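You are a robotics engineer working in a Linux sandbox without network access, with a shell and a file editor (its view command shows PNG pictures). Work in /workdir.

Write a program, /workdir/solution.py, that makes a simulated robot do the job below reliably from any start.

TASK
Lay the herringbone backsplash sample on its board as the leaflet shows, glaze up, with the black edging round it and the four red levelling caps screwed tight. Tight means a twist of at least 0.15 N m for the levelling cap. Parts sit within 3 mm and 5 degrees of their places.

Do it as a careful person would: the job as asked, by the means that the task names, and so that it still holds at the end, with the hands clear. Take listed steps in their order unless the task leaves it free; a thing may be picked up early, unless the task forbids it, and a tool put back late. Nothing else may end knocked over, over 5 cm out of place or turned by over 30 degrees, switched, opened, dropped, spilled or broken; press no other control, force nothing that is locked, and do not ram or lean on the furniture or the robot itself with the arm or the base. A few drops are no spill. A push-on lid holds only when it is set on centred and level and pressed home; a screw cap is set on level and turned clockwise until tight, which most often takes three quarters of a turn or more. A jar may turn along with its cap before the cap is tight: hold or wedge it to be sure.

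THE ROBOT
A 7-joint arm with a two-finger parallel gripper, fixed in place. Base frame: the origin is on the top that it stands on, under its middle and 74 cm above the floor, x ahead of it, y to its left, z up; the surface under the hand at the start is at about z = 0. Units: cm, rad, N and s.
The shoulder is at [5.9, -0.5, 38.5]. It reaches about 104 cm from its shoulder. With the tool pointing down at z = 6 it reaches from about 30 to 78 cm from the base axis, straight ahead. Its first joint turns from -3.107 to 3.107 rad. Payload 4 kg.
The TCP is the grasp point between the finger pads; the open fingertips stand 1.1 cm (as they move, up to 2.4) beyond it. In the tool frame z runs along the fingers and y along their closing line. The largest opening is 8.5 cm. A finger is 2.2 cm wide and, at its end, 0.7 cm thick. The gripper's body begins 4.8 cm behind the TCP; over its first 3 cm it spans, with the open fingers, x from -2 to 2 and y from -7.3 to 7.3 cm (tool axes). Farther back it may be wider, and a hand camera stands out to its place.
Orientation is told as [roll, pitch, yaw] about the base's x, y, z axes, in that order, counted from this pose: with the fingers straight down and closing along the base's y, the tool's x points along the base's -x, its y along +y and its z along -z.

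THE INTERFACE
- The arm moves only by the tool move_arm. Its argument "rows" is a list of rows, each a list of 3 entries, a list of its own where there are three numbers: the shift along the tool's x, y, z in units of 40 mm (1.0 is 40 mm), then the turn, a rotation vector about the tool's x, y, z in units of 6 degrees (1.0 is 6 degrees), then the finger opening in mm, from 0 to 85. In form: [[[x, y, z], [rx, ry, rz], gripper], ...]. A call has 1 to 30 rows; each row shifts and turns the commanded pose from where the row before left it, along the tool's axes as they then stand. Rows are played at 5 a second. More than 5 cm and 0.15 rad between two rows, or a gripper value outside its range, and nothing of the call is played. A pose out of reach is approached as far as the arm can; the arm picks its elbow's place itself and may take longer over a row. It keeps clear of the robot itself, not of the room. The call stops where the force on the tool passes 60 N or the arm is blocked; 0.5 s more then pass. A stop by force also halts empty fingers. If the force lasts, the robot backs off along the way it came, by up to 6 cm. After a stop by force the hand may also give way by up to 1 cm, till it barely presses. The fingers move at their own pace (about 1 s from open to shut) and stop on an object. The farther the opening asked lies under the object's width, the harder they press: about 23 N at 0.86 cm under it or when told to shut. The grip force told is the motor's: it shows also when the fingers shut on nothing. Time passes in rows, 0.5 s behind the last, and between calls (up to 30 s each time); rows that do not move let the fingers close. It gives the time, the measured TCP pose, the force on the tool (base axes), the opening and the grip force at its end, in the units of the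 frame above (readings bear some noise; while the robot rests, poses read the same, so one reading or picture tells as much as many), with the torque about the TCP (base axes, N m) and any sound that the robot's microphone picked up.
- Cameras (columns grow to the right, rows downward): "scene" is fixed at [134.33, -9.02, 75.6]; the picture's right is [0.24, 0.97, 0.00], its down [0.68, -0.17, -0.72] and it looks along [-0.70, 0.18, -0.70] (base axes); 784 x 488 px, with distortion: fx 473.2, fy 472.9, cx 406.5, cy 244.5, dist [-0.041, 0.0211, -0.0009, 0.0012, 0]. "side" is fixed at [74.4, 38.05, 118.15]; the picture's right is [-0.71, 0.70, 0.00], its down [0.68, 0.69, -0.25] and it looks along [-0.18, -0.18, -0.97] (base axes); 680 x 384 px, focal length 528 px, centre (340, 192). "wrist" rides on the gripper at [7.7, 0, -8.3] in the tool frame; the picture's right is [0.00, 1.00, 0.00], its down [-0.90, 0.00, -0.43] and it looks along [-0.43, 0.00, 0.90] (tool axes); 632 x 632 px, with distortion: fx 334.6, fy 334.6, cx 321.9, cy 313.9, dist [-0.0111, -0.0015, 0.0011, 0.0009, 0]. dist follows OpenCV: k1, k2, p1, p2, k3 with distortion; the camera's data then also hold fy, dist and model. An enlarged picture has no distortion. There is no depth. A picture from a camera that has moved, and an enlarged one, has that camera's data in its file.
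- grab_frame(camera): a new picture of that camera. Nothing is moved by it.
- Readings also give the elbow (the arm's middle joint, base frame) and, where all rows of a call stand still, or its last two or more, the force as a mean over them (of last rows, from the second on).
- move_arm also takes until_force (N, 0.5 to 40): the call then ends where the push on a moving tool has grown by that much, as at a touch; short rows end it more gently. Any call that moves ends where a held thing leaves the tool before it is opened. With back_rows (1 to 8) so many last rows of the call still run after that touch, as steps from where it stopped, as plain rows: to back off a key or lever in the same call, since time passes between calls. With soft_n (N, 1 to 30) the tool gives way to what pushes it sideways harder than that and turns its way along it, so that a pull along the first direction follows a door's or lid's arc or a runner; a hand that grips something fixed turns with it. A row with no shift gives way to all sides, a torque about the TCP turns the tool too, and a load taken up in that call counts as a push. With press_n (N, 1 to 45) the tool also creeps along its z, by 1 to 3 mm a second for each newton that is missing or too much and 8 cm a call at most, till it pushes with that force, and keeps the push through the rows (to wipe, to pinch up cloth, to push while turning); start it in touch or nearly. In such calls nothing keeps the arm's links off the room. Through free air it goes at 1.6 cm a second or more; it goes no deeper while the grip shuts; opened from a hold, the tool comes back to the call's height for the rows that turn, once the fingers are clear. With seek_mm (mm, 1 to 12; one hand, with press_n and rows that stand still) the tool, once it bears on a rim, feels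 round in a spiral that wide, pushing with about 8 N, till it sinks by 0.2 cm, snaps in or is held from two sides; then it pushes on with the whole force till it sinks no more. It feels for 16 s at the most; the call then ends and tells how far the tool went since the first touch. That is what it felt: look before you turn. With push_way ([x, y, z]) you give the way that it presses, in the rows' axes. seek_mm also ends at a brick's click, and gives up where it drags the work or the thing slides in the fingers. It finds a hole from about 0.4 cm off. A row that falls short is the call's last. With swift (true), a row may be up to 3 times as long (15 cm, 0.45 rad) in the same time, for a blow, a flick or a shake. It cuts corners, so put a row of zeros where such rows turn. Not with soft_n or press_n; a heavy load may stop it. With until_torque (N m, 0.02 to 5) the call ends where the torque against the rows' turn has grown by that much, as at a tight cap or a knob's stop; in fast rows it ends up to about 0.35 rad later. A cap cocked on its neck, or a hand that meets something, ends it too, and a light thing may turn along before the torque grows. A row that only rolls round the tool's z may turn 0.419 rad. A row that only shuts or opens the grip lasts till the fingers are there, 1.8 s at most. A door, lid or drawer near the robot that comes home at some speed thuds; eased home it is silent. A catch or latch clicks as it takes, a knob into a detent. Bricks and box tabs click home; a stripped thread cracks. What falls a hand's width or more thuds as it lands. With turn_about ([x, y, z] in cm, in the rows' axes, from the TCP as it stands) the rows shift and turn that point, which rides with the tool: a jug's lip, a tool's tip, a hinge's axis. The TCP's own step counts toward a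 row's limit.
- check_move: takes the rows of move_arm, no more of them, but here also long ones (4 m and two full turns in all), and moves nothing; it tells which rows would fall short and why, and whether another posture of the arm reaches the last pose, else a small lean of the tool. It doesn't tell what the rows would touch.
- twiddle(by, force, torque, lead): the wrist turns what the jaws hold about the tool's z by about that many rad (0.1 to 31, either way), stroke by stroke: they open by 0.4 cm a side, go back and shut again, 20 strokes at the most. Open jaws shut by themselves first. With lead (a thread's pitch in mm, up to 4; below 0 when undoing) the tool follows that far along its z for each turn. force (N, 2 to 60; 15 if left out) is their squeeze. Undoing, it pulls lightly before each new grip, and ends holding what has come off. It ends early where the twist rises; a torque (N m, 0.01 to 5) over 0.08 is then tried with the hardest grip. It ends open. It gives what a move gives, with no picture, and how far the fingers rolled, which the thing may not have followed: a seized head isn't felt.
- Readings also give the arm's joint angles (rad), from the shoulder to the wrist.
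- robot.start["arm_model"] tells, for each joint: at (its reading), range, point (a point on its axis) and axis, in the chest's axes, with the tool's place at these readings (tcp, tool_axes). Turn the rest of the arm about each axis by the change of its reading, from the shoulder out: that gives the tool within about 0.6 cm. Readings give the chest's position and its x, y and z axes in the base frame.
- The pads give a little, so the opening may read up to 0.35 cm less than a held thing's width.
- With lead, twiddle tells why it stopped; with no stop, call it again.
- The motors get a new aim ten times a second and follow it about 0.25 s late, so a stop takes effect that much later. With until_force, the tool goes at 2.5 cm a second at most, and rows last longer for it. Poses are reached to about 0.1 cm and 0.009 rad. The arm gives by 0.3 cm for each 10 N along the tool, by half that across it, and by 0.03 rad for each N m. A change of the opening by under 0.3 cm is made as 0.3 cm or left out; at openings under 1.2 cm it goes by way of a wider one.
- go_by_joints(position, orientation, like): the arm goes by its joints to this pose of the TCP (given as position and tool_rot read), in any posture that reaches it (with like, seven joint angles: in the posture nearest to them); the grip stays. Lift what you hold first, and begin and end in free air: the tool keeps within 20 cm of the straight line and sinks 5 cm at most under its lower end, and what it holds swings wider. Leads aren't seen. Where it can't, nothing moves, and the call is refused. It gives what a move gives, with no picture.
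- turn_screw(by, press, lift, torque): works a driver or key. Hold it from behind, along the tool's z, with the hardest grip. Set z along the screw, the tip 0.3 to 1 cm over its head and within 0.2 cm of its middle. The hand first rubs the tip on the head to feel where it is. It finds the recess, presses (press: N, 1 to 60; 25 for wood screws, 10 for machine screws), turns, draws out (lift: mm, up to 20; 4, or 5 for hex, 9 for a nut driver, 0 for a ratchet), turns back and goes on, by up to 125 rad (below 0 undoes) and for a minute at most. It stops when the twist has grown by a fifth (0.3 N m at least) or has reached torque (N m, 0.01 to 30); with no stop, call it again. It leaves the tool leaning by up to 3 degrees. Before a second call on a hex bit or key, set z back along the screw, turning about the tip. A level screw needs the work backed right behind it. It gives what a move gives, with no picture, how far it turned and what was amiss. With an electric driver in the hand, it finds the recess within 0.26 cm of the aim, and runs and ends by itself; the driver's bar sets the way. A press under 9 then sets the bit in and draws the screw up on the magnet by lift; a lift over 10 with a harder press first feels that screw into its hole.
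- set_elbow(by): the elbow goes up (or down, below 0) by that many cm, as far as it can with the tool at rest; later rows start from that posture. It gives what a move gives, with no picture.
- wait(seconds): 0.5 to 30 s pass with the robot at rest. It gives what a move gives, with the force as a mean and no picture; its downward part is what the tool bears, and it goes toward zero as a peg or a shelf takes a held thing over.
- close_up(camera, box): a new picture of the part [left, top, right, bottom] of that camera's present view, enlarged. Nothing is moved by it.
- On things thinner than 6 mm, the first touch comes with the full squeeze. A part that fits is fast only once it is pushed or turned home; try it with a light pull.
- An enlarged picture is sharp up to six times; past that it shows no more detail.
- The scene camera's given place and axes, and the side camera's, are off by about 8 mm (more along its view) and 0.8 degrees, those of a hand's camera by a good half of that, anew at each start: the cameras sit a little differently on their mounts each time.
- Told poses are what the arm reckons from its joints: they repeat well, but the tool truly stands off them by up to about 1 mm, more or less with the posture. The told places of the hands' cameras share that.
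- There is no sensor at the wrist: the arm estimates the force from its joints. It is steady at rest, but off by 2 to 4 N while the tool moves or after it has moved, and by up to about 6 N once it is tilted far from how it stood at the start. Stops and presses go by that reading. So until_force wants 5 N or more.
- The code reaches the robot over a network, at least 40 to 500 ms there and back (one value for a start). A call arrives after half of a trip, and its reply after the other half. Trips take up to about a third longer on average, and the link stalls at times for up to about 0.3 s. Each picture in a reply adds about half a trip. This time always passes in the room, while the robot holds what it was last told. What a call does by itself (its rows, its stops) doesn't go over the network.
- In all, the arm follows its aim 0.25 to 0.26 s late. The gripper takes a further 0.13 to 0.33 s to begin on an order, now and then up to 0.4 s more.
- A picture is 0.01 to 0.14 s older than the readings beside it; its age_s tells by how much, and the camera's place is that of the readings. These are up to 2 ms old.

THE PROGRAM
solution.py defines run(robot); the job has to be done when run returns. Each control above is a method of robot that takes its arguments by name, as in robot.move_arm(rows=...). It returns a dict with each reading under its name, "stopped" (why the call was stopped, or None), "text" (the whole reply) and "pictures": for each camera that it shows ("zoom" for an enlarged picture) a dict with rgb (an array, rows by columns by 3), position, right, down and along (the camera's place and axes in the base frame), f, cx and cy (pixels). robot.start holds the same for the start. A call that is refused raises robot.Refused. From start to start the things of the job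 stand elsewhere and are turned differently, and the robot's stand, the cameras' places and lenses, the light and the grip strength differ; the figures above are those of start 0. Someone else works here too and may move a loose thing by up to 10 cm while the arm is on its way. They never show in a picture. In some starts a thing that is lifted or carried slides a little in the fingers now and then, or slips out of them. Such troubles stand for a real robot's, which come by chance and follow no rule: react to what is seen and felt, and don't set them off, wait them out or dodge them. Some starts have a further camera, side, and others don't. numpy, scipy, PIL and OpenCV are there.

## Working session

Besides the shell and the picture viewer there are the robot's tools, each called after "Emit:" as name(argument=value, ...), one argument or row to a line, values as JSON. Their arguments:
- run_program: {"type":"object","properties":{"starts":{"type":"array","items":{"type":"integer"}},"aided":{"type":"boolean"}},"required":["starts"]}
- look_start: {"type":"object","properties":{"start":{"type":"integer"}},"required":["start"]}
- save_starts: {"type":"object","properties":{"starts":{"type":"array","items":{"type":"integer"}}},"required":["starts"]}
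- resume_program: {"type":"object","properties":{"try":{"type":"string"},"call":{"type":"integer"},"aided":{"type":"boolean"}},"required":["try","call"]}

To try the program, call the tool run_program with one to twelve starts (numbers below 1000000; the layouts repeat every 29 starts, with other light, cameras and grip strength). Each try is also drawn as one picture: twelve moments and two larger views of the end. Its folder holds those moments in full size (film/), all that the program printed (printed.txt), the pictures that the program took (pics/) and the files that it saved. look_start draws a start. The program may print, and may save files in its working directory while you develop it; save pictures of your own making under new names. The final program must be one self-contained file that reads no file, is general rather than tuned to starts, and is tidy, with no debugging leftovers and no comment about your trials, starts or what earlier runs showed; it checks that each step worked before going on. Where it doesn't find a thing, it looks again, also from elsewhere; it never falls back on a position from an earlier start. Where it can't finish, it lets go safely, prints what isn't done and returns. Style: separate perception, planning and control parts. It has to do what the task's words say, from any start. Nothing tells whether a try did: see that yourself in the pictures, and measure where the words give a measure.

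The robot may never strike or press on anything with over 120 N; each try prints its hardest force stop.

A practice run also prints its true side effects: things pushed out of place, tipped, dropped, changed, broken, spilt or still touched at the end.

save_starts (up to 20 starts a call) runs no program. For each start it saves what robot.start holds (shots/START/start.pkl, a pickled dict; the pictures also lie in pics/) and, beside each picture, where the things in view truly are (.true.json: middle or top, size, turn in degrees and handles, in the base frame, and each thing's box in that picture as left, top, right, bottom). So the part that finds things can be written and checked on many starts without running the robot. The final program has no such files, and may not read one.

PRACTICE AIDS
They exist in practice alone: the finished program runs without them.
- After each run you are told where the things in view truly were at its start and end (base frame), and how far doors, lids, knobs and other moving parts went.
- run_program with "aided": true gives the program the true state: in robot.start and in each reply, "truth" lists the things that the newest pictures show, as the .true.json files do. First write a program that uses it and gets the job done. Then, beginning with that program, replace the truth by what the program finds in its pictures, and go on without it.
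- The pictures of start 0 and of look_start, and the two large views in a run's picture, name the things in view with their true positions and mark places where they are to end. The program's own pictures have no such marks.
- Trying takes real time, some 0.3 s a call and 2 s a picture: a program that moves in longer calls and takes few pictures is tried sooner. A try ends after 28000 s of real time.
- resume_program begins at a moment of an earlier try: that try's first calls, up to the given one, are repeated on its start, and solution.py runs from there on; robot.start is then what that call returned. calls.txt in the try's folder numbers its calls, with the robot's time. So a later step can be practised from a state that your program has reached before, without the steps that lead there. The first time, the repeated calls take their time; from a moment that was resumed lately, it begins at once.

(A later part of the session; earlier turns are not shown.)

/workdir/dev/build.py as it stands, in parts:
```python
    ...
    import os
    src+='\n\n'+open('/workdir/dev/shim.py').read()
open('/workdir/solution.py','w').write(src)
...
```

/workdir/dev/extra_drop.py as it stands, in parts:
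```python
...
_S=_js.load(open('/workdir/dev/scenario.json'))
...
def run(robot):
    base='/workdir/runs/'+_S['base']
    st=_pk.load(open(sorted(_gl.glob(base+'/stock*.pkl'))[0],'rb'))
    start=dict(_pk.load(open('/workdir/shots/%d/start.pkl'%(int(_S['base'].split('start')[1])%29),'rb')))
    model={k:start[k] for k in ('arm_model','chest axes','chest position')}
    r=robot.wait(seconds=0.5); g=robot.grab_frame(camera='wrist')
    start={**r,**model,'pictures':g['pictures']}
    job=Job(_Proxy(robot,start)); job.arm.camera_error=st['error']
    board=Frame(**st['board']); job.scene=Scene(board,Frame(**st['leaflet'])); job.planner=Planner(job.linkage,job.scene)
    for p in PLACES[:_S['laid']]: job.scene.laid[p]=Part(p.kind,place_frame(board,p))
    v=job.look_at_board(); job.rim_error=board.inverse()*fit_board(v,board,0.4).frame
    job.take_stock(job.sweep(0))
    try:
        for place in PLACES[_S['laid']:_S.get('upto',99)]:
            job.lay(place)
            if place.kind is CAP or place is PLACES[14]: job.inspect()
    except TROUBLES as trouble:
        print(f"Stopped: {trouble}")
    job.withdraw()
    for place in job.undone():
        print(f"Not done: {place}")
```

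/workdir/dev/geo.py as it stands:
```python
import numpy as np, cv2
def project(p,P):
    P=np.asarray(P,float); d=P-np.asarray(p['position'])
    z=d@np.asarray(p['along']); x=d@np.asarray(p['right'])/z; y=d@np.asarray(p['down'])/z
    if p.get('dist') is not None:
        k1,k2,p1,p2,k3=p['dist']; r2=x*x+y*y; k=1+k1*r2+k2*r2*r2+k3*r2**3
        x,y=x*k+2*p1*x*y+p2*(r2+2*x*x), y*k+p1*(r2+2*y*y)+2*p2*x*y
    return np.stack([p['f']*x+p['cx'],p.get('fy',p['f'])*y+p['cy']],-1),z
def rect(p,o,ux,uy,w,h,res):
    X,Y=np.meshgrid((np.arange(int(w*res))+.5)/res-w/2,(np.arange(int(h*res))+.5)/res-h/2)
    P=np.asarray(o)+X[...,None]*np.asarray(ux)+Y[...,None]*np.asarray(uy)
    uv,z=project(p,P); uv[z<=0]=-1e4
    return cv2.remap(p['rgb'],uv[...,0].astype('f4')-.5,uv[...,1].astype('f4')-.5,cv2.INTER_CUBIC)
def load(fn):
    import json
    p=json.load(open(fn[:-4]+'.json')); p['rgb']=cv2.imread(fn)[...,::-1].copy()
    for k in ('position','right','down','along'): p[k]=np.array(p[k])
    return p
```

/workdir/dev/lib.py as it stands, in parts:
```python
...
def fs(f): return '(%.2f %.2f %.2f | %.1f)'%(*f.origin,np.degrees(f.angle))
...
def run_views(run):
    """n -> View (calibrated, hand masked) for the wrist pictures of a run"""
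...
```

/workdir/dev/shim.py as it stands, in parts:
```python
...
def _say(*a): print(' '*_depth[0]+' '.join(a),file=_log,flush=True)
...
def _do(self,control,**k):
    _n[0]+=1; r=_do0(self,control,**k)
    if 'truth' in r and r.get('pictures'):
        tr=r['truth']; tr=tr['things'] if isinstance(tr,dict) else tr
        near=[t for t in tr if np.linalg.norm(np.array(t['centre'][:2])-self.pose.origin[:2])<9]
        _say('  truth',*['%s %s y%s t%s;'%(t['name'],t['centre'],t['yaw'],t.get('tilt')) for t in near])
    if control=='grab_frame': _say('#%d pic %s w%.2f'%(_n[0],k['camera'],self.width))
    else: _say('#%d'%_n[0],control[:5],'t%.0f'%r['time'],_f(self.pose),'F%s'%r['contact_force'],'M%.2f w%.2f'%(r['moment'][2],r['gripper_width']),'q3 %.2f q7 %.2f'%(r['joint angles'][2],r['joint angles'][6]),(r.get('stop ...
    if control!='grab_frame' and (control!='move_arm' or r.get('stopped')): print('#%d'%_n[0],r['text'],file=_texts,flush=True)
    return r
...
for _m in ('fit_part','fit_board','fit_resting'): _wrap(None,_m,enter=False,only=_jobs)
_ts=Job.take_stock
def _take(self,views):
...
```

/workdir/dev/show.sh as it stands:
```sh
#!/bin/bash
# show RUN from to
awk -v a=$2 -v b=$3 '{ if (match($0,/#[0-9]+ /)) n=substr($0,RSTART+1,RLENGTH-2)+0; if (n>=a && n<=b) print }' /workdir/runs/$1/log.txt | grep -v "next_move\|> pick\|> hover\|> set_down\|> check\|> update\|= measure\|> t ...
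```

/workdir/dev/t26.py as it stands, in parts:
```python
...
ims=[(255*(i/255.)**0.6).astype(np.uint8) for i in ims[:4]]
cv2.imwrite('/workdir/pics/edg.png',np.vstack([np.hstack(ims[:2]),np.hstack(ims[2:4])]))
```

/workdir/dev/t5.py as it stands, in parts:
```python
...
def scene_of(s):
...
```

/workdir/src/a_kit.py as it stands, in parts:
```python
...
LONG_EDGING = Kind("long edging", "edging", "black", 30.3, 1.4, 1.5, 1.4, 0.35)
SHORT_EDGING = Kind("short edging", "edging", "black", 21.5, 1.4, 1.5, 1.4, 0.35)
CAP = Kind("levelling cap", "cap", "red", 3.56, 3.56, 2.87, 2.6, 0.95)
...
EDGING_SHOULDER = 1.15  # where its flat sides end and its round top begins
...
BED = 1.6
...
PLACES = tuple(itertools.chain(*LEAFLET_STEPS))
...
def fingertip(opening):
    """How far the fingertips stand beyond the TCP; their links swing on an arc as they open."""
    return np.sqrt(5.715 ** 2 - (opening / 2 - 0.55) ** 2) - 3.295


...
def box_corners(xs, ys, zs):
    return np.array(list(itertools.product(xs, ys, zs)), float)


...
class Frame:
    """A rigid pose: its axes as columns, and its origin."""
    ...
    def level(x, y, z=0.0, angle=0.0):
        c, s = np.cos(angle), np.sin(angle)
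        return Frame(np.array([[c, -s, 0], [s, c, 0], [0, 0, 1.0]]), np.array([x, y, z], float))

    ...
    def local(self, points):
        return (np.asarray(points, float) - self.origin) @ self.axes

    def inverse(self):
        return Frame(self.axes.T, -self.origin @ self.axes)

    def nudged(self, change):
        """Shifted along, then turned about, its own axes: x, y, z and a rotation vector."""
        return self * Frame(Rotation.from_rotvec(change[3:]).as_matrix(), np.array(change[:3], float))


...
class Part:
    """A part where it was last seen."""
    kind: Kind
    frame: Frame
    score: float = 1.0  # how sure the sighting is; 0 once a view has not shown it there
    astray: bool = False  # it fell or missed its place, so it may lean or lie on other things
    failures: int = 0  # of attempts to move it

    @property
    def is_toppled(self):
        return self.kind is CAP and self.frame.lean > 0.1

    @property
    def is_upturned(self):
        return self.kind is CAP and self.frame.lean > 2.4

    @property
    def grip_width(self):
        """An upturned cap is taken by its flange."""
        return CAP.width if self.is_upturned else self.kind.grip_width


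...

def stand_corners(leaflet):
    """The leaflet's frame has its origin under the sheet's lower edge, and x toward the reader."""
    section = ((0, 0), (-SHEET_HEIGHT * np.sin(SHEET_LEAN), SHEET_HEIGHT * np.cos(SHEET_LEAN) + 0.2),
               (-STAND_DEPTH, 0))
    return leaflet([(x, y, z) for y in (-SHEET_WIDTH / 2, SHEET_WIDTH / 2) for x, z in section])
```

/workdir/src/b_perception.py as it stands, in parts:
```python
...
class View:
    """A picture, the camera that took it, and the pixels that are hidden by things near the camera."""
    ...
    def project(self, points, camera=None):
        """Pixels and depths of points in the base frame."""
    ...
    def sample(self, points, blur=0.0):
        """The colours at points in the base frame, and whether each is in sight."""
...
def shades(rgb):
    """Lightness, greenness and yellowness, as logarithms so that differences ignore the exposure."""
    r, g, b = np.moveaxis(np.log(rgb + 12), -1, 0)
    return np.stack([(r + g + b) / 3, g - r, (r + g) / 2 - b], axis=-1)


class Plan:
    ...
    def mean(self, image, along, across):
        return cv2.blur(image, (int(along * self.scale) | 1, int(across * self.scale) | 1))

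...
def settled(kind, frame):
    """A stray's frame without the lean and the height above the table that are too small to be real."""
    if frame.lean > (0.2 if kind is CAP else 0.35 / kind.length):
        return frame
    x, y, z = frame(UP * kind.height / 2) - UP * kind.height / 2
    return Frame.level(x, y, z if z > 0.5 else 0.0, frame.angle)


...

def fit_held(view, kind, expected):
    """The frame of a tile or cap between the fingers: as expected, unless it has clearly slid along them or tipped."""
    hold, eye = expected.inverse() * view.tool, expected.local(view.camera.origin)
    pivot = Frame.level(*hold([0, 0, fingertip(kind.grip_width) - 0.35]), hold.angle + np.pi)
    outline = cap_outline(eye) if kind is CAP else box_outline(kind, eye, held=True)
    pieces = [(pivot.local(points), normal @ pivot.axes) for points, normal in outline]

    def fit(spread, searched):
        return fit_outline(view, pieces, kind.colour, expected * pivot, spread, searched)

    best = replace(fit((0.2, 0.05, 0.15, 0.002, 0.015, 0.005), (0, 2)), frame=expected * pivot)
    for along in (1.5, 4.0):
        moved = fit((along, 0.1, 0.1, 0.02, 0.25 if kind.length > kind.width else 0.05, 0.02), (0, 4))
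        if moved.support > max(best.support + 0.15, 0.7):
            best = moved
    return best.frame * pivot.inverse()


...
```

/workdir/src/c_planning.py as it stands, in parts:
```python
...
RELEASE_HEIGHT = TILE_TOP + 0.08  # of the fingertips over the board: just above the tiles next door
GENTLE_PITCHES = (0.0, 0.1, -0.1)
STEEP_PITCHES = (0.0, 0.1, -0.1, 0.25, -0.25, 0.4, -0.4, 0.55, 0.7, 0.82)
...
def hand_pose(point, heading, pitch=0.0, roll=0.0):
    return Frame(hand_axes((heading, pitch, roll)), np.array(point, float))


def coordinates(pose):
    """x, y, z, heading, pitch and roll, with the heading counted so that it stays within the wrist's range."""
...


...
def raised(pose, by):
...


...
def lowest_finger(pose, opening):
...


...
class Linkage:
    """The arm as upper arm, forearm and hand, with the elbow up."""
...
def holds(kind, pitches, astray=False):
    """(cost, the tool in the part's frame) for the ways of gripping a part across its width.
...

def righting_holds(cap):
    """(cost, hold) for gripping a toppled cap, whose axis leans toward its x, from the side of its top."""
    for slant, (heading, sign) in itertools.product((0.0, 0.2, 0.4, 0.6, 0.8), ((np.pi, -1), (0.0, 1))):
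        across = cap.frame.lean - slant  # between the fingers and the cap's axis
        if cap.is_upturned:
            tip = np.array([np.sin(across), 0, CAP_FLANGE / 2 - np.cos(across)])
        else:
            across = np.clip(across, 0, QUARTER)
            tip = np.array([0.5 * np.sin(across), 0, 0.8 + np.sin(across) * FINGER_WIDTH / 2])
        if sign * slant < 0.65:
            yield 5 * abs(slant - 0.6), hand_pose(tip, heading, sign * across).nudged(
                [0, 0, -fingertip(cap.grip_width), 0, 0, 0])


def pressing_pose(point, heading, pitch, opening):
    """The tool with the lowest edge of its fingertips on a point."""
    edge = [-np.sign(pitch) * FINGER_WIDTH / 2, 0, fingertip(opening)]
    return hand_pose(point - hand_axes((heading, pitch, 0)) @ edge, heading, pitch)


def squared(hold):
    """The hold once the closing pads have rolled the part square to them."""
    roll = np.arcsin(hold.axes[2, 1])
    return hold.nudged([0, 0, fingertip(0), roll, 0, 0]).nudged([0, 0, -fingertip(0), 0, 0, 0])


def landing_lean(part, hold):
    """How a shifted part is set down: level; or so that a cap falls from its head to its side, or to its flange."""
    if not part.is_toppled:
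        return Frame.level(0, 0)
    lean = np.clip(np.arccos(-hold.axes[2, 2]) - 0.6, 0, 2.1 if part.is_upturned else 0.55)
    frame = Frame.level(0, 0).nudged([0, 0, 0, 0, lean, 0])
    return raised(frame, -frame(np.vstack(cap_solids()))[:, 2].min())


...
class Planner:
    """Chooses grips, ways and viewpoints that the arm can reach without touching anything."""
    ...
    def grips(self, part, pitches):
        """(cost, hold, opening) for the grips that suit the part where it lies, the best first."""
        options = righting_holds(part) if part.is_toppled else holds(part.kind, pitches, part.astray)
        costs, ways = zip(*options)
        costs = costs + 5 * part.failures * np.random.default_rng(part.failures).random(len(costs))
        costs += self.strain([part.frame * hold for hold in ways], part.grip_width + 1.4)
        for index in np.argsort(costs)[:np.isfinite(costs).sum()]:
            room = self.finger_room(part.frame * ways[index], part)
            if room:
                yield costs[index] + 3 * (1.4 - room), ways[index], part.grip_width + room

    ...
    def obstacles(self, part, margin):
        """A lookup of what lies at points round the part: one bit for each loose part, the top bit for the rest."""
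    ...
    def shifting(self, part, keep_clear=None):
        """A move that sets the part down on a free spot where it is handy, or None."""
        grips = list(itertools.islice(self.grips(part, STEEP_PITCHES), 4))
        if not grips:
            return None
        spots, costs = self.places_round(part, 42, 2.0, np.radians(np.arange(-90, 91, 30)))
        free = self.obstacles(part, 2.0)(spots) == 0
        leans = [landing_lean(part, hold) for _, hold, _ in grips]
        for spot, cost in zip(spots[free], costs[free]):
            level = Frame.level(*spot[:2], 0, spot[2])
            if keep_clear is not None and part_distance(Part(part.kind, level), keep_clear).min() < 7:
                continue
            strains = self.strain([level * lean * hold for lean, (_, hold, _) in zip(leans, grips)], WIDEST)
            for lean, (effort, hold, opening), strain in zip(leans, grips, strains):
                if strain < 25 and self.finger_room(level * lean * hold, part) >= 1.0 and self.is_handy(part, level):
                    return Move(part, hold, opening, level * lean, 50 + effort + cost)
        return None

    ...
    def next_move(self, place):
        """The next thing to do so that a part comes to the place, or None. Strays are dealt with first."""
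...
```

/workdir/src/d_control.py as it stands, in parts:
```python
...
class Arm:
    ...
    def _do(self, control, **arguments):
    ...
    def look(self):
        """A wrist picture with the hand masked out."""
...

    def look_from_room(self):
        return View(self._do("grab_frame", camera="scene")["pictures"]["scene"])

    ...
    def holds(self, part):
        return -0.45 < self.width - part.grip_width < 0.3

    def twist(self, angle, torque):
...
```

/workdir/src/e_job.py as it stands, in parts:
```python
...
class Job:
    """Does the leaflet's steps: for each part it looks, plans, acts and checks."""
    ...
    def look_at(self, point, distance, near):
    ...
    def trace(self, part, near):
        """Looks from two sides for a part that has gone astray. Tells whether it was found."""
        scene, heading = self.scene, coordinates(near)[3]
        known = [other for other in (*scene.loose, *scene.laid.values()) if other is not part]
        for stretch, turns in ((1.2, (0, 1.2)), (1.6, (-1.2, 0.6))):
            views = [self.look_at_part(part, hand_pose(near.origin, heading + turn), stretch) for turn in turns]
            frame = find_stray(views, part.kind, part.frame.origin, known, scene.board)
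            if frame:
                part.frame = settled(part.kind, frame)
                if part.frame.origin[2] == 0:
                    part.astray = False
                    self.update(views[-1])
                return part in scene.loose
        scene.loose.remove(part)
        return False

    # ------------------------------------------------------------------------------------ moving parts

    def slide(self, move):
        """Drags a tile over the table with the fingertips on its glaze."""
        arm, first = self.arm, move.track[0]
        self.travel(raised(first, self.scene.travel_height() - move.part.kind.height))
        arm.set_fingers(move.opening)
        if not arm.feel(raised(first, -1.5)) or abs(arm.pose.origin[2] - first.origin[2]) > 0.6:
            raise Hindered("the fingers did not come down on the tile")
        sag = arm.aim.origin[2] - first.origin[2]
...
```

```bash
cd /workdir && bash dev/show.sh 023_start2914 322 346 | cut -c1-170 | grep -v -E 'fit_board|board_is_at'; bash dev/show.sh 023_start2917 374 392 | cut -c1-170 | grep -v -E 'fit_board|board_is_at'
cd dev; cat > t27.py <<'E'
from lib import *
def crop(v,fr,L=21.5):
    x,y=np.meshgrid(np.linspace(-L/2-1.5,L/2+1.5,1200),np.linspace(-1.8,1.8,170))
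    c,_=v.sample(fr(np.stack([x,y,0*x+1.2],-1)))
    return (255*(np.clip(c,0,255)/255)**.55).astype(np.uint8)[...,::-1]
rows=[]
for run,ns,fr in (('023_start2914',(318,324),Frame.level(29,43,0,np.radians(40))),('023_start2914',(329,336),Frame.level(28.02,44.07,0,np.radians(40.7))),('023_start2917',(379,386),Frame.level(34.85,33.1,0,np.radians(51.6)))):
    V=run_views(run)
    for n in [n for n in V.ns if ns[0]<n<ns[1]][-2:]:
        im=crop(V[n],fr).copy(); cv2.putText(im,f'{run} {n} '+str(fr.local(V[n].camera.origin).round(0)),(5,15),0,.5,(0,0,255),1); rows.append(im)
cv2.imwrite('/workdir/pics/edg.png',np.vstack(rows))
E
python3 t27.py
```

```text
 #322 move_ t583 <28.67 43.08 17.81 h0.70 p0.00 r0.00> F[-0.3, 0.2, -0.7] M-0.04 w8.52 q3 -0.20 q7 -0.53 
 #323 pic wrist w8.52
 > carry LAY short edging(28.87 43.03 -0.00|40.1) hold<0.00 0.00 2.77 h0.00 p-0.00 r0.00> o2.8 -> (62.33 7.71 1.60|42.3) c0.9
 #324 move_ t585 <28.81 42.97 7.81 h0.70 p-0.01 r-0.00> F[-0.2, 0.9, 0.0] M-0.04 w8.52 q3 -0.15 q7 -0.56 
 #325 move_ t587 <28.81 42.95 7.83 h0.70 p-0.00 r-0.00> F[-0.2, 1.0, -0.1] M0.00 w2.76 q3 -0.15 q7 -0.56 
 #326 move_ t590 <28.89 42.94 2.73 h0.70 p-0.00 r-0.00> F[1.0, 0.7, -0.6] M-0.02 w2.76 q3 -0.12 q7 -0.57 
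 #327 move_ t591 <28.89 42.92 2.76 h0.70 p-0.00 r-0.00> F[1.1, 1.0, -0.5] M-0.01 w1.39 q3 -0.12 q7 -0.57 
 #328 move_ t593 <28.85 42.96 7.87 h0.70 p-0.00 r-0.00> F[-0.8, 0.0, -0.7] M-0.24 w0.00 q3 -0.15 q7 -0.56 stopped in row 5: the held thing left the tool; the commanded po
 ! hover a move was stopped: stopped in row 5: the held thing left the tool; the commanded pose is now the measured one
 > put_back short edging(28.87 43.03 -0.00|40.1)
 #329 move_ t594 <28.84 42.96 7.85 h0.70 p-0.00 r-0.00> F[-0.7, 0.1, -0.4] M-0.22 w2.21 q3 -0.15 q7 -0.56 
 ! carry a move was stopped: stopped in row 5: the held thing left the tool; the commanded pose is now the measured one
 > trace short edging(28.85 42.96 1.60|0.0)* <28.85 42.96 7.87 h0.70 p-0.00 r-0.00>
 #330 move_ t596 <30.10 44.01 24.30 h0.70 p-0.00 r-0.00> F[1.0, -0.1, -0.1] M-0.14 w2.21 q3 -0.21 q7 -0.49 
 #331 move_ t598 <30.09 43.99 24.24 h0.70 p-0.00 r-0.00> F[0.9, 0.0, -0.1] M-0.13 w8.52 q3 -0.21 q7 -0.49 
 #332 pic wrist w8.52
 #333 move_ t601 <28.36 44.50 24.28 h1.91 p-0.00 r-0.00> F[0.6, 0.6, -0.9] M-0.03 w8.52 q3 -0.53 q7 0.49 
 #334 set_e t603 <28.37 44.49 24.25 h1.90 p0.00 r-0.00> F[-0.7, 1.0, -0.2] M-0.06 w8.52 q3 -0.00 q7 0.80 
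 #335 pic wrist w8.52
 = find_stray -> (28.02 44.07 0.11|40.7 lean0.007) 
 = trace -> True [1.0s]
 > measure short edging(21.52 49.15 -0.00|35.1) <21.52 49.15 2.77 h0.61 p0.00 r-0.00>
 #336 move_ t607 <21.53 49.16 17.76 h0.61 p-0.00 r0.00> F[0.4, -0.2, 0.5] M0.03 w8.52 q3 0.33 q7 -0.41 
 #337 pic wrist w8.52
 > carry LAY short edging(21.51 49.16 -0.00|35.1) hold<0.00 0.00 2.77 h0.00 p-0.00 r0.00> o2.8 -> (62.33 7.71 1.60|42.3) c1.2
 #338 move_ t609 <21.54 49.21 7.84 h0.61 p0.00 r-0.01> F[1.4, -0.1, -1.2] M0.01 w8.52 q3 0.26 q7 -0.38 
 #339 move_ t611 <21.55 49.19 7.83 h0.61 p0.00 r-0.01> F[1.3, -0.1, -1.0] M0.01 w2.81 q3 0.26 q7 -0.38 
 #340 move_ t614 <21.59 49.17 2.83 h0.61 p0.00 r-0.01> F[0.9, 1.5, 0.9] M0.02 w2.81 q3 0.24 q7 -0.34 
 #341 move_ t615 <21.49 49.16 2.80 h0.61 p0.00 r-0.01> F[1.0, 1.0, 0.7] M0.02 w1.39 q3 0.24 q7 -0.34 
 #342 move_ t617 <21.52 49.22 7.94 h0.61 p0.00 r-0.01> F[0.1, 0.7, -0.9] M-0.28 w1.39 q3 0.27 q7 -0.37 
 #343 move_ t622 <62.33 7.68 8.14 h0.74 p-0.00 r-0.01> F[0.8, 0.1, 0.0] M0.03 w1.39 q3 0.10 q7 0.69 
 #344 wait t623 <62.32 7.70 8.19 h0.74 p-0.00 r-0.01> F[0.8, 0.4, -0.8] M0.00 w1.39 q3 0.10 q7 0.69 
 #345 pic wrist w1.39
 #346 move_ t624 <62.38 7.69 7.56 h0.74 p-0.00 r-0.01> F[0.3, 1.5, -0.3] M0.04 w1.39 q3 0.10 q7 0.69 

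 #374 move_ t753 <27.32 39.26 7.83 h0.89 p0.01 r0.00> F[-0.5, 0.3, -0.4] M0.00 w2.85 q3 -0.15 q7 -0.41 
 #375 move_ t756 <27.31 39.28 2.79 h0.89 p0.01 r-0.00> F[-0.2, 0.0, 0.2] M0.08 w2.85 q3 -0.11 q7 -0.43 
 #376 move_ t758 <27.30 39.28 2.79 h0.89 p0.01 r-0.00> F[-0.3, -0.2, 0.1] M0.08 w1.41 q3 -0.11 q7 -0.43 
 #377 move_ t760 <27.30 39.35 7.90 h0.89 p0.01 r0.00> F[-0.8, -0.6, -1.5] M-0.19 w1.41 q3 -0.15 q7 -0.41 
 #378 move_ t762 <36.59 31.55 7.92 h0.87 p0.01 r0.00> F[-1.0, -1.0, 0.6] M-0.10 w0.00 q3 -0.18 q7 -0.20 stopped in row 5: the held thing left the tool; the commanded pose
 ! hover a move was stopped: stopped in row 5: the held thing left the tool; the commanded pose is now the measured one
 > put_back short edging(27.24 39.24 0.00|51.2)
 #379 move_ t763 <36.58 31.56 7.89 h0.87 p0.01 r0.00> F[-1.1, -1.1, 0.5] M-0.16 w2.19 q3 -0.17 q7 -0.21 
 ! carry a move was stopped: stopped in row 5: the held thing left the tool; the commanded pose is now the measured one
 > trace short edging(36.59 31.57 1.60|0.0)* <36.59 31.55 7.92 h0.87 p0.01 r0.00>
 #380 move_ t765 <37.55 32.84 24.31 h0.87 p0.00 r0.00> F[-1.6, -1.1, 0.0] M-0.20 w2.19 q3 -0.29 q7 -0.11 
 #381 move_ t767 <37.58 32.86 24.23 h0.87 p-0.00 r0.00> F[-1.8, -1.4, 0.1] M-0.14 w8.52 q3 -0.29 q7 -0.11 
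 #382 pic wrist w8.52
 #383 move_ t770 <35.83 32.98 24.18 h2.07 p-0.00 r0.00> F[-1.0, -0.1, 1.1] M0.07 w8.52 q3 -0.61 q7 0.85 
 #384 set_e t772 <35.79 32.98 24.25 h2.07 p-0.00 r-0.00> F[-0.9, -0.2, 0.1] M-0.18 w8.52 q3 -0.21 q7 1.10 
 #385 pic wrist w8.52
 = find_stray -> (34.85 33.10 0.15|51.6 lean0.006) 
 = trace -> True 
 > carry LAY short edging(34.79 33.11 0.00|51.5) hold<0.00 0.00 2.77 h0.00 p-0.00 r0.00> o2.8 -> (65.55 7.49 1.60|44.8) c0.8
 #386 move_ t776 <34.86 33.13 7.80 h0.90 p-0.00 r0.00> F[-1.2, -1.0, -0.1] M-0.10 w8.52 q3 0.09 q7 0.18 
 #387 move_ t778 <34.85 33.11 7.79 h0.90 p-0.00 r-0.00> F[-1.5, -0.9, 0.0] M-0.13 w2.76 q3 0.09 q7 0.18 
 #388 move_ t782 <34.86 33.12 2.69 h0.90 p-0.00 r-0.00> F[-1.4, -0.9, 0.6] M0.02 w2.76 q3 0.06 q7 0.19 
 #389 move_ t783 <34.89 33.16 2.92 h0.90 p-0.00 r0.00> F[-1.8, -1.2, 3.7] M-0.10 w1.56 q3 0.07 q7 0.19 
 #390 move_ t785 <34.82 33.10 7.89 h0.90 p-0.00 r0.00> F[-0.2, -0.3, -1.2] M-0.18 w1.56 q3 0.10 q7 0.21 
 #391 move_ t789 <65.55 7.51 7.74 h0.78 p-0.00 r0.00> F[-1.1, 0.3, -1.3] M-0.05 w1.56 q3 0.07 q7 0.71 
 #392 pic wrist w1.56
```

View /workdir/pics/edg.png

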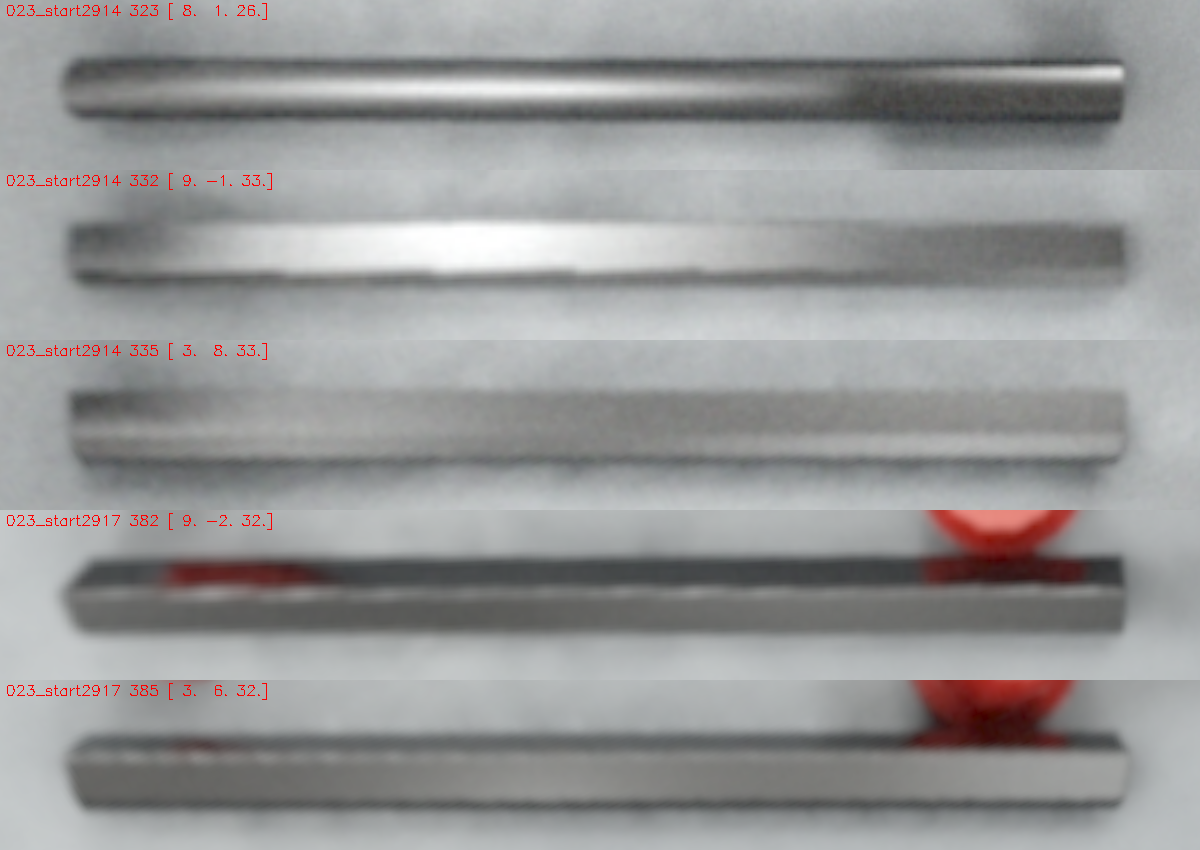

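```bash
cd /workdir
python3 - <<'E'
def sub(p,old,new):
    s=open(p).read(); assert s.count(old)==1,(p,old,s.count(old))
    open(p,'w').write(s.replace(old,new))
A,B,C,D,E=['src/'+f for f in ('a_kit.py','b_perception.py','c_planning.py','d_control.py','e_job.py')]
sub(A,'''    failures: int = 0  # of attempts to move it

    @property
    def is_toppled(self):
        return self.kind is CAP and self.frame.lean > 0.1
''','''    failures: int = 0  # of attempts to move it
    roll: float = 0.0  # of an edging about its length, which its frame leaves out; None if it is not known

    @property
    def is_toppled(self):
        return self.frame.lean > 0.1 if self.kind is CAP else self.roll != 0
''')
sub(A,'''        """An upturned cap is taken by its flange."""
        return CAP.width if self.is_upturned else self.kind.grip_width
''','''        """An upturned cap is taken by its flange, a rolled edging askew."""
        return CAP.width if self.is_upturned else self.kind.grip_width + 0.3 * (self.roll != 0)
''')
sub(A,'''def stand_corners(''','''def edging_section(roll):
    """Points round an edging's section, at x = 0, as it lies with that roll."""
    half, rise = LONG_EDGING.width / 2, LONG_EDGING.height - EDGING_SHOULDER
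    points = [(0, y, EDGING_SHOULDER + rise * (1 - (y / half) ** 2)) for y in np.linspace(-half, half, 9)]
    points = Rotation.from_rotvec([roll, 0, 0]).apply([*points, (0, half, 0), (0, -half, 0)])
    return points - [0, (points[:, 1].min() + points[:, 1].max()) / 2, points[:, 2].min()]


def stand_corners(''')
sub(B,'''def fit_held(''','''def edging_roll(views, part):
    """How far an edging has rolled, from the outlines of its ends; 0 if it is upright, None if they don't tell.

    The views show its end at -x and its end at +x, enlarged, each from above the other end.
    """
    rolls = np.radians(np.arange(-180, 180, 15))
    scores = np.zeros(len(rolls))
    for view, sign in zip(views, (-1, 1)):
        end = part.frame * Frame.level(sign * part.kind.length / 2, 0)
        scale = view.focal[0] / view.project(end.origin)[1]
        light = cv2.GaussianBlur(shades(view.rgb)[..., 0], (0, 0), 0.02 * scale)
        slopes = np.dstack([cv2.Sobel(light, cv2.CV_32F, *order) for order in ((1, 0), (0, 1))]) * scale / 8
        shifts = box_corners(*[np.arange(-0.7, 0.71, 0.025)] * 2, (0,))[:, None, :2] * scale
        for index, roll in enumerate(rolls):
            section = edging_section(roll)
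            tip, root = (view.project(end(section - [sign * back, 0, 0]))[0] for back in (0, 1.0))
            hull = cv2.convexHull(np.vstack([tip, root]).astype(np.float32), returnPoints=False)[:, 0]
            corners = np.vstack([tip, root])[hull]
            points, normals = [], []
            for a, b, shown in zip(corners, np.roll(corners, -1, axis=0), np.minimum(hull, np.roll(hull, -1)) < len(tip)):
                length = np.linalg.norm(b - a)
                count = int(round(length / scale / 0.04)) * shown
                points += [a + (b - a) * (step + 0.5) / count for step in range(count)]
                normals += [np.array([b[1] - a[1], a[0] - b[0]]) / length] * count
            found = cv2.remap(slopes, (shifts + points).astype(np.float32), None, cv2.INTER_LINEAR)
            strength = np.abs((found * normals).sum(axis=2))
            scores[index] += (strength / (strength + 1.5)).mean(axis=1).max() / len(views)
    best = rolls[np.argmax(scores)]
    return None if scores.max() < 0.3 else best * (abs(best) > 0.6)


def fit_held(''')
# planning
s=open(C).read()
sub(C,'def righting_holds(cap):','def cap_righting_holds(cap):')
sub(C,'''def pressing_pose(''','''def edging_righting_holds(edging):
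    """(cost, hold) for gripping a rolled edging askew, so that the hand has room to roll it back."""
    skew = SKEW * np.sign(edging.roll)
    for (heading, sign), offset in itertools.product(((0, 1), (np.pi, -1)), (0, -1.5, 1.5, -3, 3)):
        yield abs(offset), hand_pose((offset, 0, 0.78), heading, 0, sign * skew).nudged(
            [0, 0, -fingertip(edging.grip_width), 0, 0, 0])


def ways_to_hold(part, pitches):
    """(cost, hold) for the part as it lies."""
    if part.kind is CAP and part.is_toppled:
        return list(cap_righting_holds(part))
    usual = list(holds(part.kind, pitches, part.astray))
    return [*edging_righting_holds(part), *((cost + 50, hold) for cost, hold in usual)] if part.roll else usual


def is_askew(hold):
    return abs(hold.axes[2, 1]) > 0.8 * SKEW


def pressing_pose(''')
sub(C,'''    """The hold once the closing pads have rolled the part square to them."""
    roll = np.arcsin(hold.axes[2, 1])
''','''    """The hold once the closing pads have rolled the part square to them; in a skew grip friction prevents that."""
    roll = 0.0 if is_askew(hold) else np.arcsin(hold.axes[2, 1])
''')
sub(C,'''    """How a shifted part is set down: level; or so that a cap falls from its head to its side, or to its flange."""
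    if not part.is_toppled:
        return Frame.level(0, 0)
''','''    """How a shifted part is set down: level, or if it is toppled so that it falls onto its next face."""
    if is_askew(hold):
        edge = Frame.level(0, np.sign(part.roll) * part.kind.width / 2)
        frame = edge.nudged([0, 0, 0, -np.sign(part.roll) * ROLL_BACK, 0, 0]) * edge.inverse()
        return raised(frame, max(-lowest_finger(frame * hold, part.grip_width + 0.8), 0))
    if part.kind is not CAP or not part.is_toppled:
        return Frame.level(0, 0)
''')
sub(C,'''GENTLE_PITCHES =''','''SKEW, ROLL_BACK = 0.35, 1.05  # the hand's roll as it takes a rolled edging, and how far it then turns the other way
GENTLE_PITCHES =''')
sub(C,'''        options = righting_holds(part) if part.is_toppled else holds(part.kind, pitches, part.astray)
        costs, ways = zip(*options)
''','''        costs, ways = zip(*ways_to_hold(part, pitches))
''')
sub(C,"free = self.obstacles(part, 2.0)(spots) == 0","free = self.obstacles(part, 3.5 if part.is_toppled else 2.0)(spots) == 0")
# control
sub(D,'''    def look_from_room(self):''','''    def look_closely(self, point):
        """A wrist picture of the surroundings of a point, enlarged."""
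        view = self.look()
        pixel, depth = view.project(point)
        half = 2.6 * view.focal[0] / max(depth, 8)
        middle = np.clip(pixel, half, np.array(view.open.shape[::-1]) - half)
        box = np.concatenate([middle - half, middle + half]).astype(int).tolist()
        enlarged = View(self._do("close_up", camera="wrist", box=box)["pictures"]["zoom"])
        enlarged.camera = view.camera * view.told.inverse() * enlarged.told
        return enlarged

    def look_from_room(self):''')
sub(D,'''        return -0.45 < self.width - part.grip_width < 0.3
''','''        """Whether the opening suits the part. An edging that has rolled is a little wider than an upright one."""
        slack = 0.05 if part.kind.shape == "edging" and not part.is_toppled else 0.3
        return -0.45 < self.width - part.grip_width < slack
''')
# job
sub(E,'''                part.frame = settled(part.kind, frame)
                if part.frame.origin[2] == 0:
                    part.astray = False
''','''                part.frame = settled(part.kind, frame)
                on_table = part.frame.origin[2] == 0
                if part.kind.shape == "edging":
                    part.roll = self.measure_roll(part) if on_table else None
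                if on_table and not part.is_toppled:
                    part.astray = False
''')
sub(E,'''    # ------------------------------------------------------------------------------------ moving parts
''','''    def measure_roll(self, edging):
        """Looks along an edging at each of its ends."""
        views, half = [], edging.kind.length / 2
        for sign, turn in ((-1, 0), (1, np.pi)):
            inward = edging.frame([sign * (half - 9), 0, 0])
            self.look_at(inward, 19, hand_pose(inward, edging.frame.angle + turn))
            views.append(self.arm.look_closely(edging.frame([sign * half, 0, 1])))
        return edging_roll(views, edging)

    # ------------------------------------------------------------------------------------ moving parts
''')
s=open('dev/shim.py').read()
s=s.replace("    if control=='grab_frame': _say(","    if control=='close_up': _say('#%d zoom'%_n[0],str(k['box'])); return r\n    if control=='grab_frame': _say(")
s=s.replace("_ts=Job.take_stock","""_er=edging_roll
def edging_roll(views,part):
    _pk.dump(dict(views=[{k:(vars(x) if isinstance(x,Frame) else x.astype(np.uint8) if k=='rgb' else x) for k,x in vars(v).items()} for v in views],frame=vars(part.frame),length=part.kind.length),open('roll%d.pkl'%_n[0],'wb'))
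    return _er(views,part)
_ts=Job.take_stock""")
open('dev/shim.py','w').write(s)
s=open('dev/extra_drop.py').read()
s=s.replace("    try:\n        for place in PLACES[_S","""    for x,y,a in _S.get('strays',[]):
        job.scene.loose=[p for p in job.scene.loose if not(p.kind.shape=='edging' and np.linalg.norm(p.frame.origin[:2]-[x,y])<3)]+[Part(SHORT_EDGING,Frame.level(x,y,BED,np.radians(a)),astray=True)]
    try:
        for place in PLACES[_S""")
open('dev/extra_drop.py','w').write(s)
E
cp dev/extra_drop.py dev/extra.py
cat > dev/scenario.json <<'E'
{"base":"023_start2917","laid":13,"upto":15,"strays":[[34.85,33.1,51.6],[6.8,45.9,34]],"faults":{}}
E
python3 dev/build.py; cd dev; python3 - <<'E'
from t5 import *
st,sc=scene_of(17); pl=Planner(Linkage(st),sc)
e=[p for p in sc.loose if p.kind is SHORT_EDGING][0]
print(fs(e.frame))
for roll in (1.57,-1.57,None):
    e.roll=roll; e.astray=True; t=time.time(); m=pl.next_move(PLACES[13])
    print(roll, m.part is e, coordinates(m.first_pose).round(2),m.opening,'low %.2f'%lowest_finger(m.first_pose,m.opening),coordinates(m.goal*m.hold).round(2),'low %.2f'%lowest_finger(m.goal*m.hold,1.7),'%.1fs'%(time.time()-t), m.goal.origin.round(2))
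E
```

```text
2394 lines
(27.20 39.40 0.00 | -129.0)
1.57 True [26.56 39.92  3.05  0.89 -0.   -0.35] 3.0999999999999996 low 0.08 [27.21 37.77  3.07  0.89 -0.    0.7 ] low 0.23 0.3s [25.47 39.18  0.84]
-1.57 True [27.84 38.88  3.05  0.89 -0.    0.35] 3.0999999999999996 low 0.08 [23.19 41.03  3.07  0.89 -0.   -0.7 ] low 0.23 0.3s [24.93 39.62  0.84]
None True [27.2  39.4   2.77  0.89 -0.    0.  ] 3.0999999999999996 low 0.44 [25.2  39.4   2.77  0.89 -0.    0.  ] low 0.36 0.3s [25.2 39.4  0. ]
```

```bash
cd /workdir && ls dev src && cat dev/scenario.json && cat dev/extra.py && wc -l src/*.py
```

```text
dev:
__pycache__
a.txt
b.txt
base.py
brief.py
build.py
extra.py
extra_drop.py
fitboard.py
fitcap.py
fitleaf.py
geo.py
held.py
leaf0.npy
leafs.pkl
lib.py
m1.png
m2.png
mont.py
o.png
scenario.json
scenes0.png
scenes1.png
scenes2.png
scenes3.png
scenes4.png
shim.py
show.sh
t1.py
t10.py
t11.py
t12.py
t13.py
t14.py
t15.py
t16.pkl
t16.py
t17.py
t18.py
t19.py
t2.py
t20.py
t21.py
t22.py
t23.py
t24.py
t25.py
t26.py
t27.py
t3.py
t4.py
t5.py
t6.py
t7.py
t8.py
t9.py
truth.py
x0.npy

src:
a_kit.py
b_perception.py
c_planning.py
d_control.py
e_job.py
{"base":"023_start2917","laid":13,"upto":15,"strays":[[34.85,33.1,51.6],[6.8,45.9,34]],"faults":{}}
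# dev only: resume harness with staged drops
import json as _js, glob as _gl, re as _re
_S=_js.load(open('/workdir/dev/scenario.json'))
_count=[0]
_hover0=Job.hover
def _drop(self):
    arm=self.arm; o=arm.opening
    arm.set_fingers(arm.width+1.5); arm.robot.wait(seconds=0.5); 
    _say('DROP at',_f(arm.pose))
    arm.move(raised(arm.aim,2.5)); arm.set_fingers(o)
    raise Hindered('staged drop')
def _hover(self,move):
    q=_S['faults'].get(str(PLACES.index(move.place))) if move.place else None
    f=q.pop(0) if q else None
    if f:
        arm=self.arm
        if f[0]=='lift': arm.move(raised(arm.aim,f[1]),stride=1.2); _drop(self)
        if f[0]=='way':
            self.lift(); goal=self.over_goal(move,self.scene.travel_height())
            a,b=coordinates(arm.aim),coordinates(goal); c=a+f[1]*(b-a)
            self.travel(hand_pose(c[:3]+np.array(f[2] if len(f)>2 else [0,0,0]),*c[3:])); _drop(self)
        if f[0]=='off':
            r=_hover0(self,move); move.goal=move.goal*Frame.level(*f[1]); return r
    return _hover0(self,move)
Job.hover=_hover
class _Proxy:
    def __init__(s,r,start): s._r=r; s.start=start
    def __getattr__(s,k): return getattr(s._r,k)
def run(robot):
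    base='/workdir/runs/'+_S['base']
    st=_pk.load(open(sorted(_gl.glob(base+'/stock*.pkl'))[0],'rb'))
    start=dict(_pk.load(open('/workdir/shots/%d/start.pkl'%(int(_S['base'].split('start')[1])%29),'rb')))
    model={k:start[k] for k in ('arm_model','chest axes','chest position')}
    r=robot.wait(seconds=0.5); g=robot.grab_frame(camera='wrist')
    start={**r,**model,'pictures':g['pictures']}
    job=Job(_Proxy(robot,start)); job.arm.camera_error=st['error']
    board=Frame(**st['board']); job.scene=Scene(board,Frame(**st['leaflet'])); job.planner=Planner(job.linkage,job.scene)
    for p in PLACES[:_S['laid']]: job.scene.laid[p]=Part(p.kind,place_frame(board,p))
    v=job.look_at_board(); job.rim_error=board.inverse()*fit_board(v,board,0.4).frame
    job.take_stock(job.sweep(0))
    for x,y,a in _S.get('strays',[]):
        job.scene.loose=[p for p in job.scene.loose if not(p.kind.shape=='edging' and np.linalg.norm(p.frame.origin[:2]-[x,y])<3)]+[Part(SHORT_EDGING,Frame.level(x,y,BED,np.radians(a)),astray=True)]
    try:
        for place in PLACES[_S['laid']:_S.get('upto',99)]:
            job.lay(place)
            if place.kind is CAP or place is PLACES[14]: job.inspect()
    except TROUBLES as trouble:
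        print(f"Stopped: {trouble}")
    job.withdraw()
    for place in job.undone():
        print(f"Not done: {place}")
   254 src/a_kit.py
   776 src/b_perception.py
   602 src/c_planning.py
   199 src/d_control.py
   478 src/e_job.py
  2309 total
```

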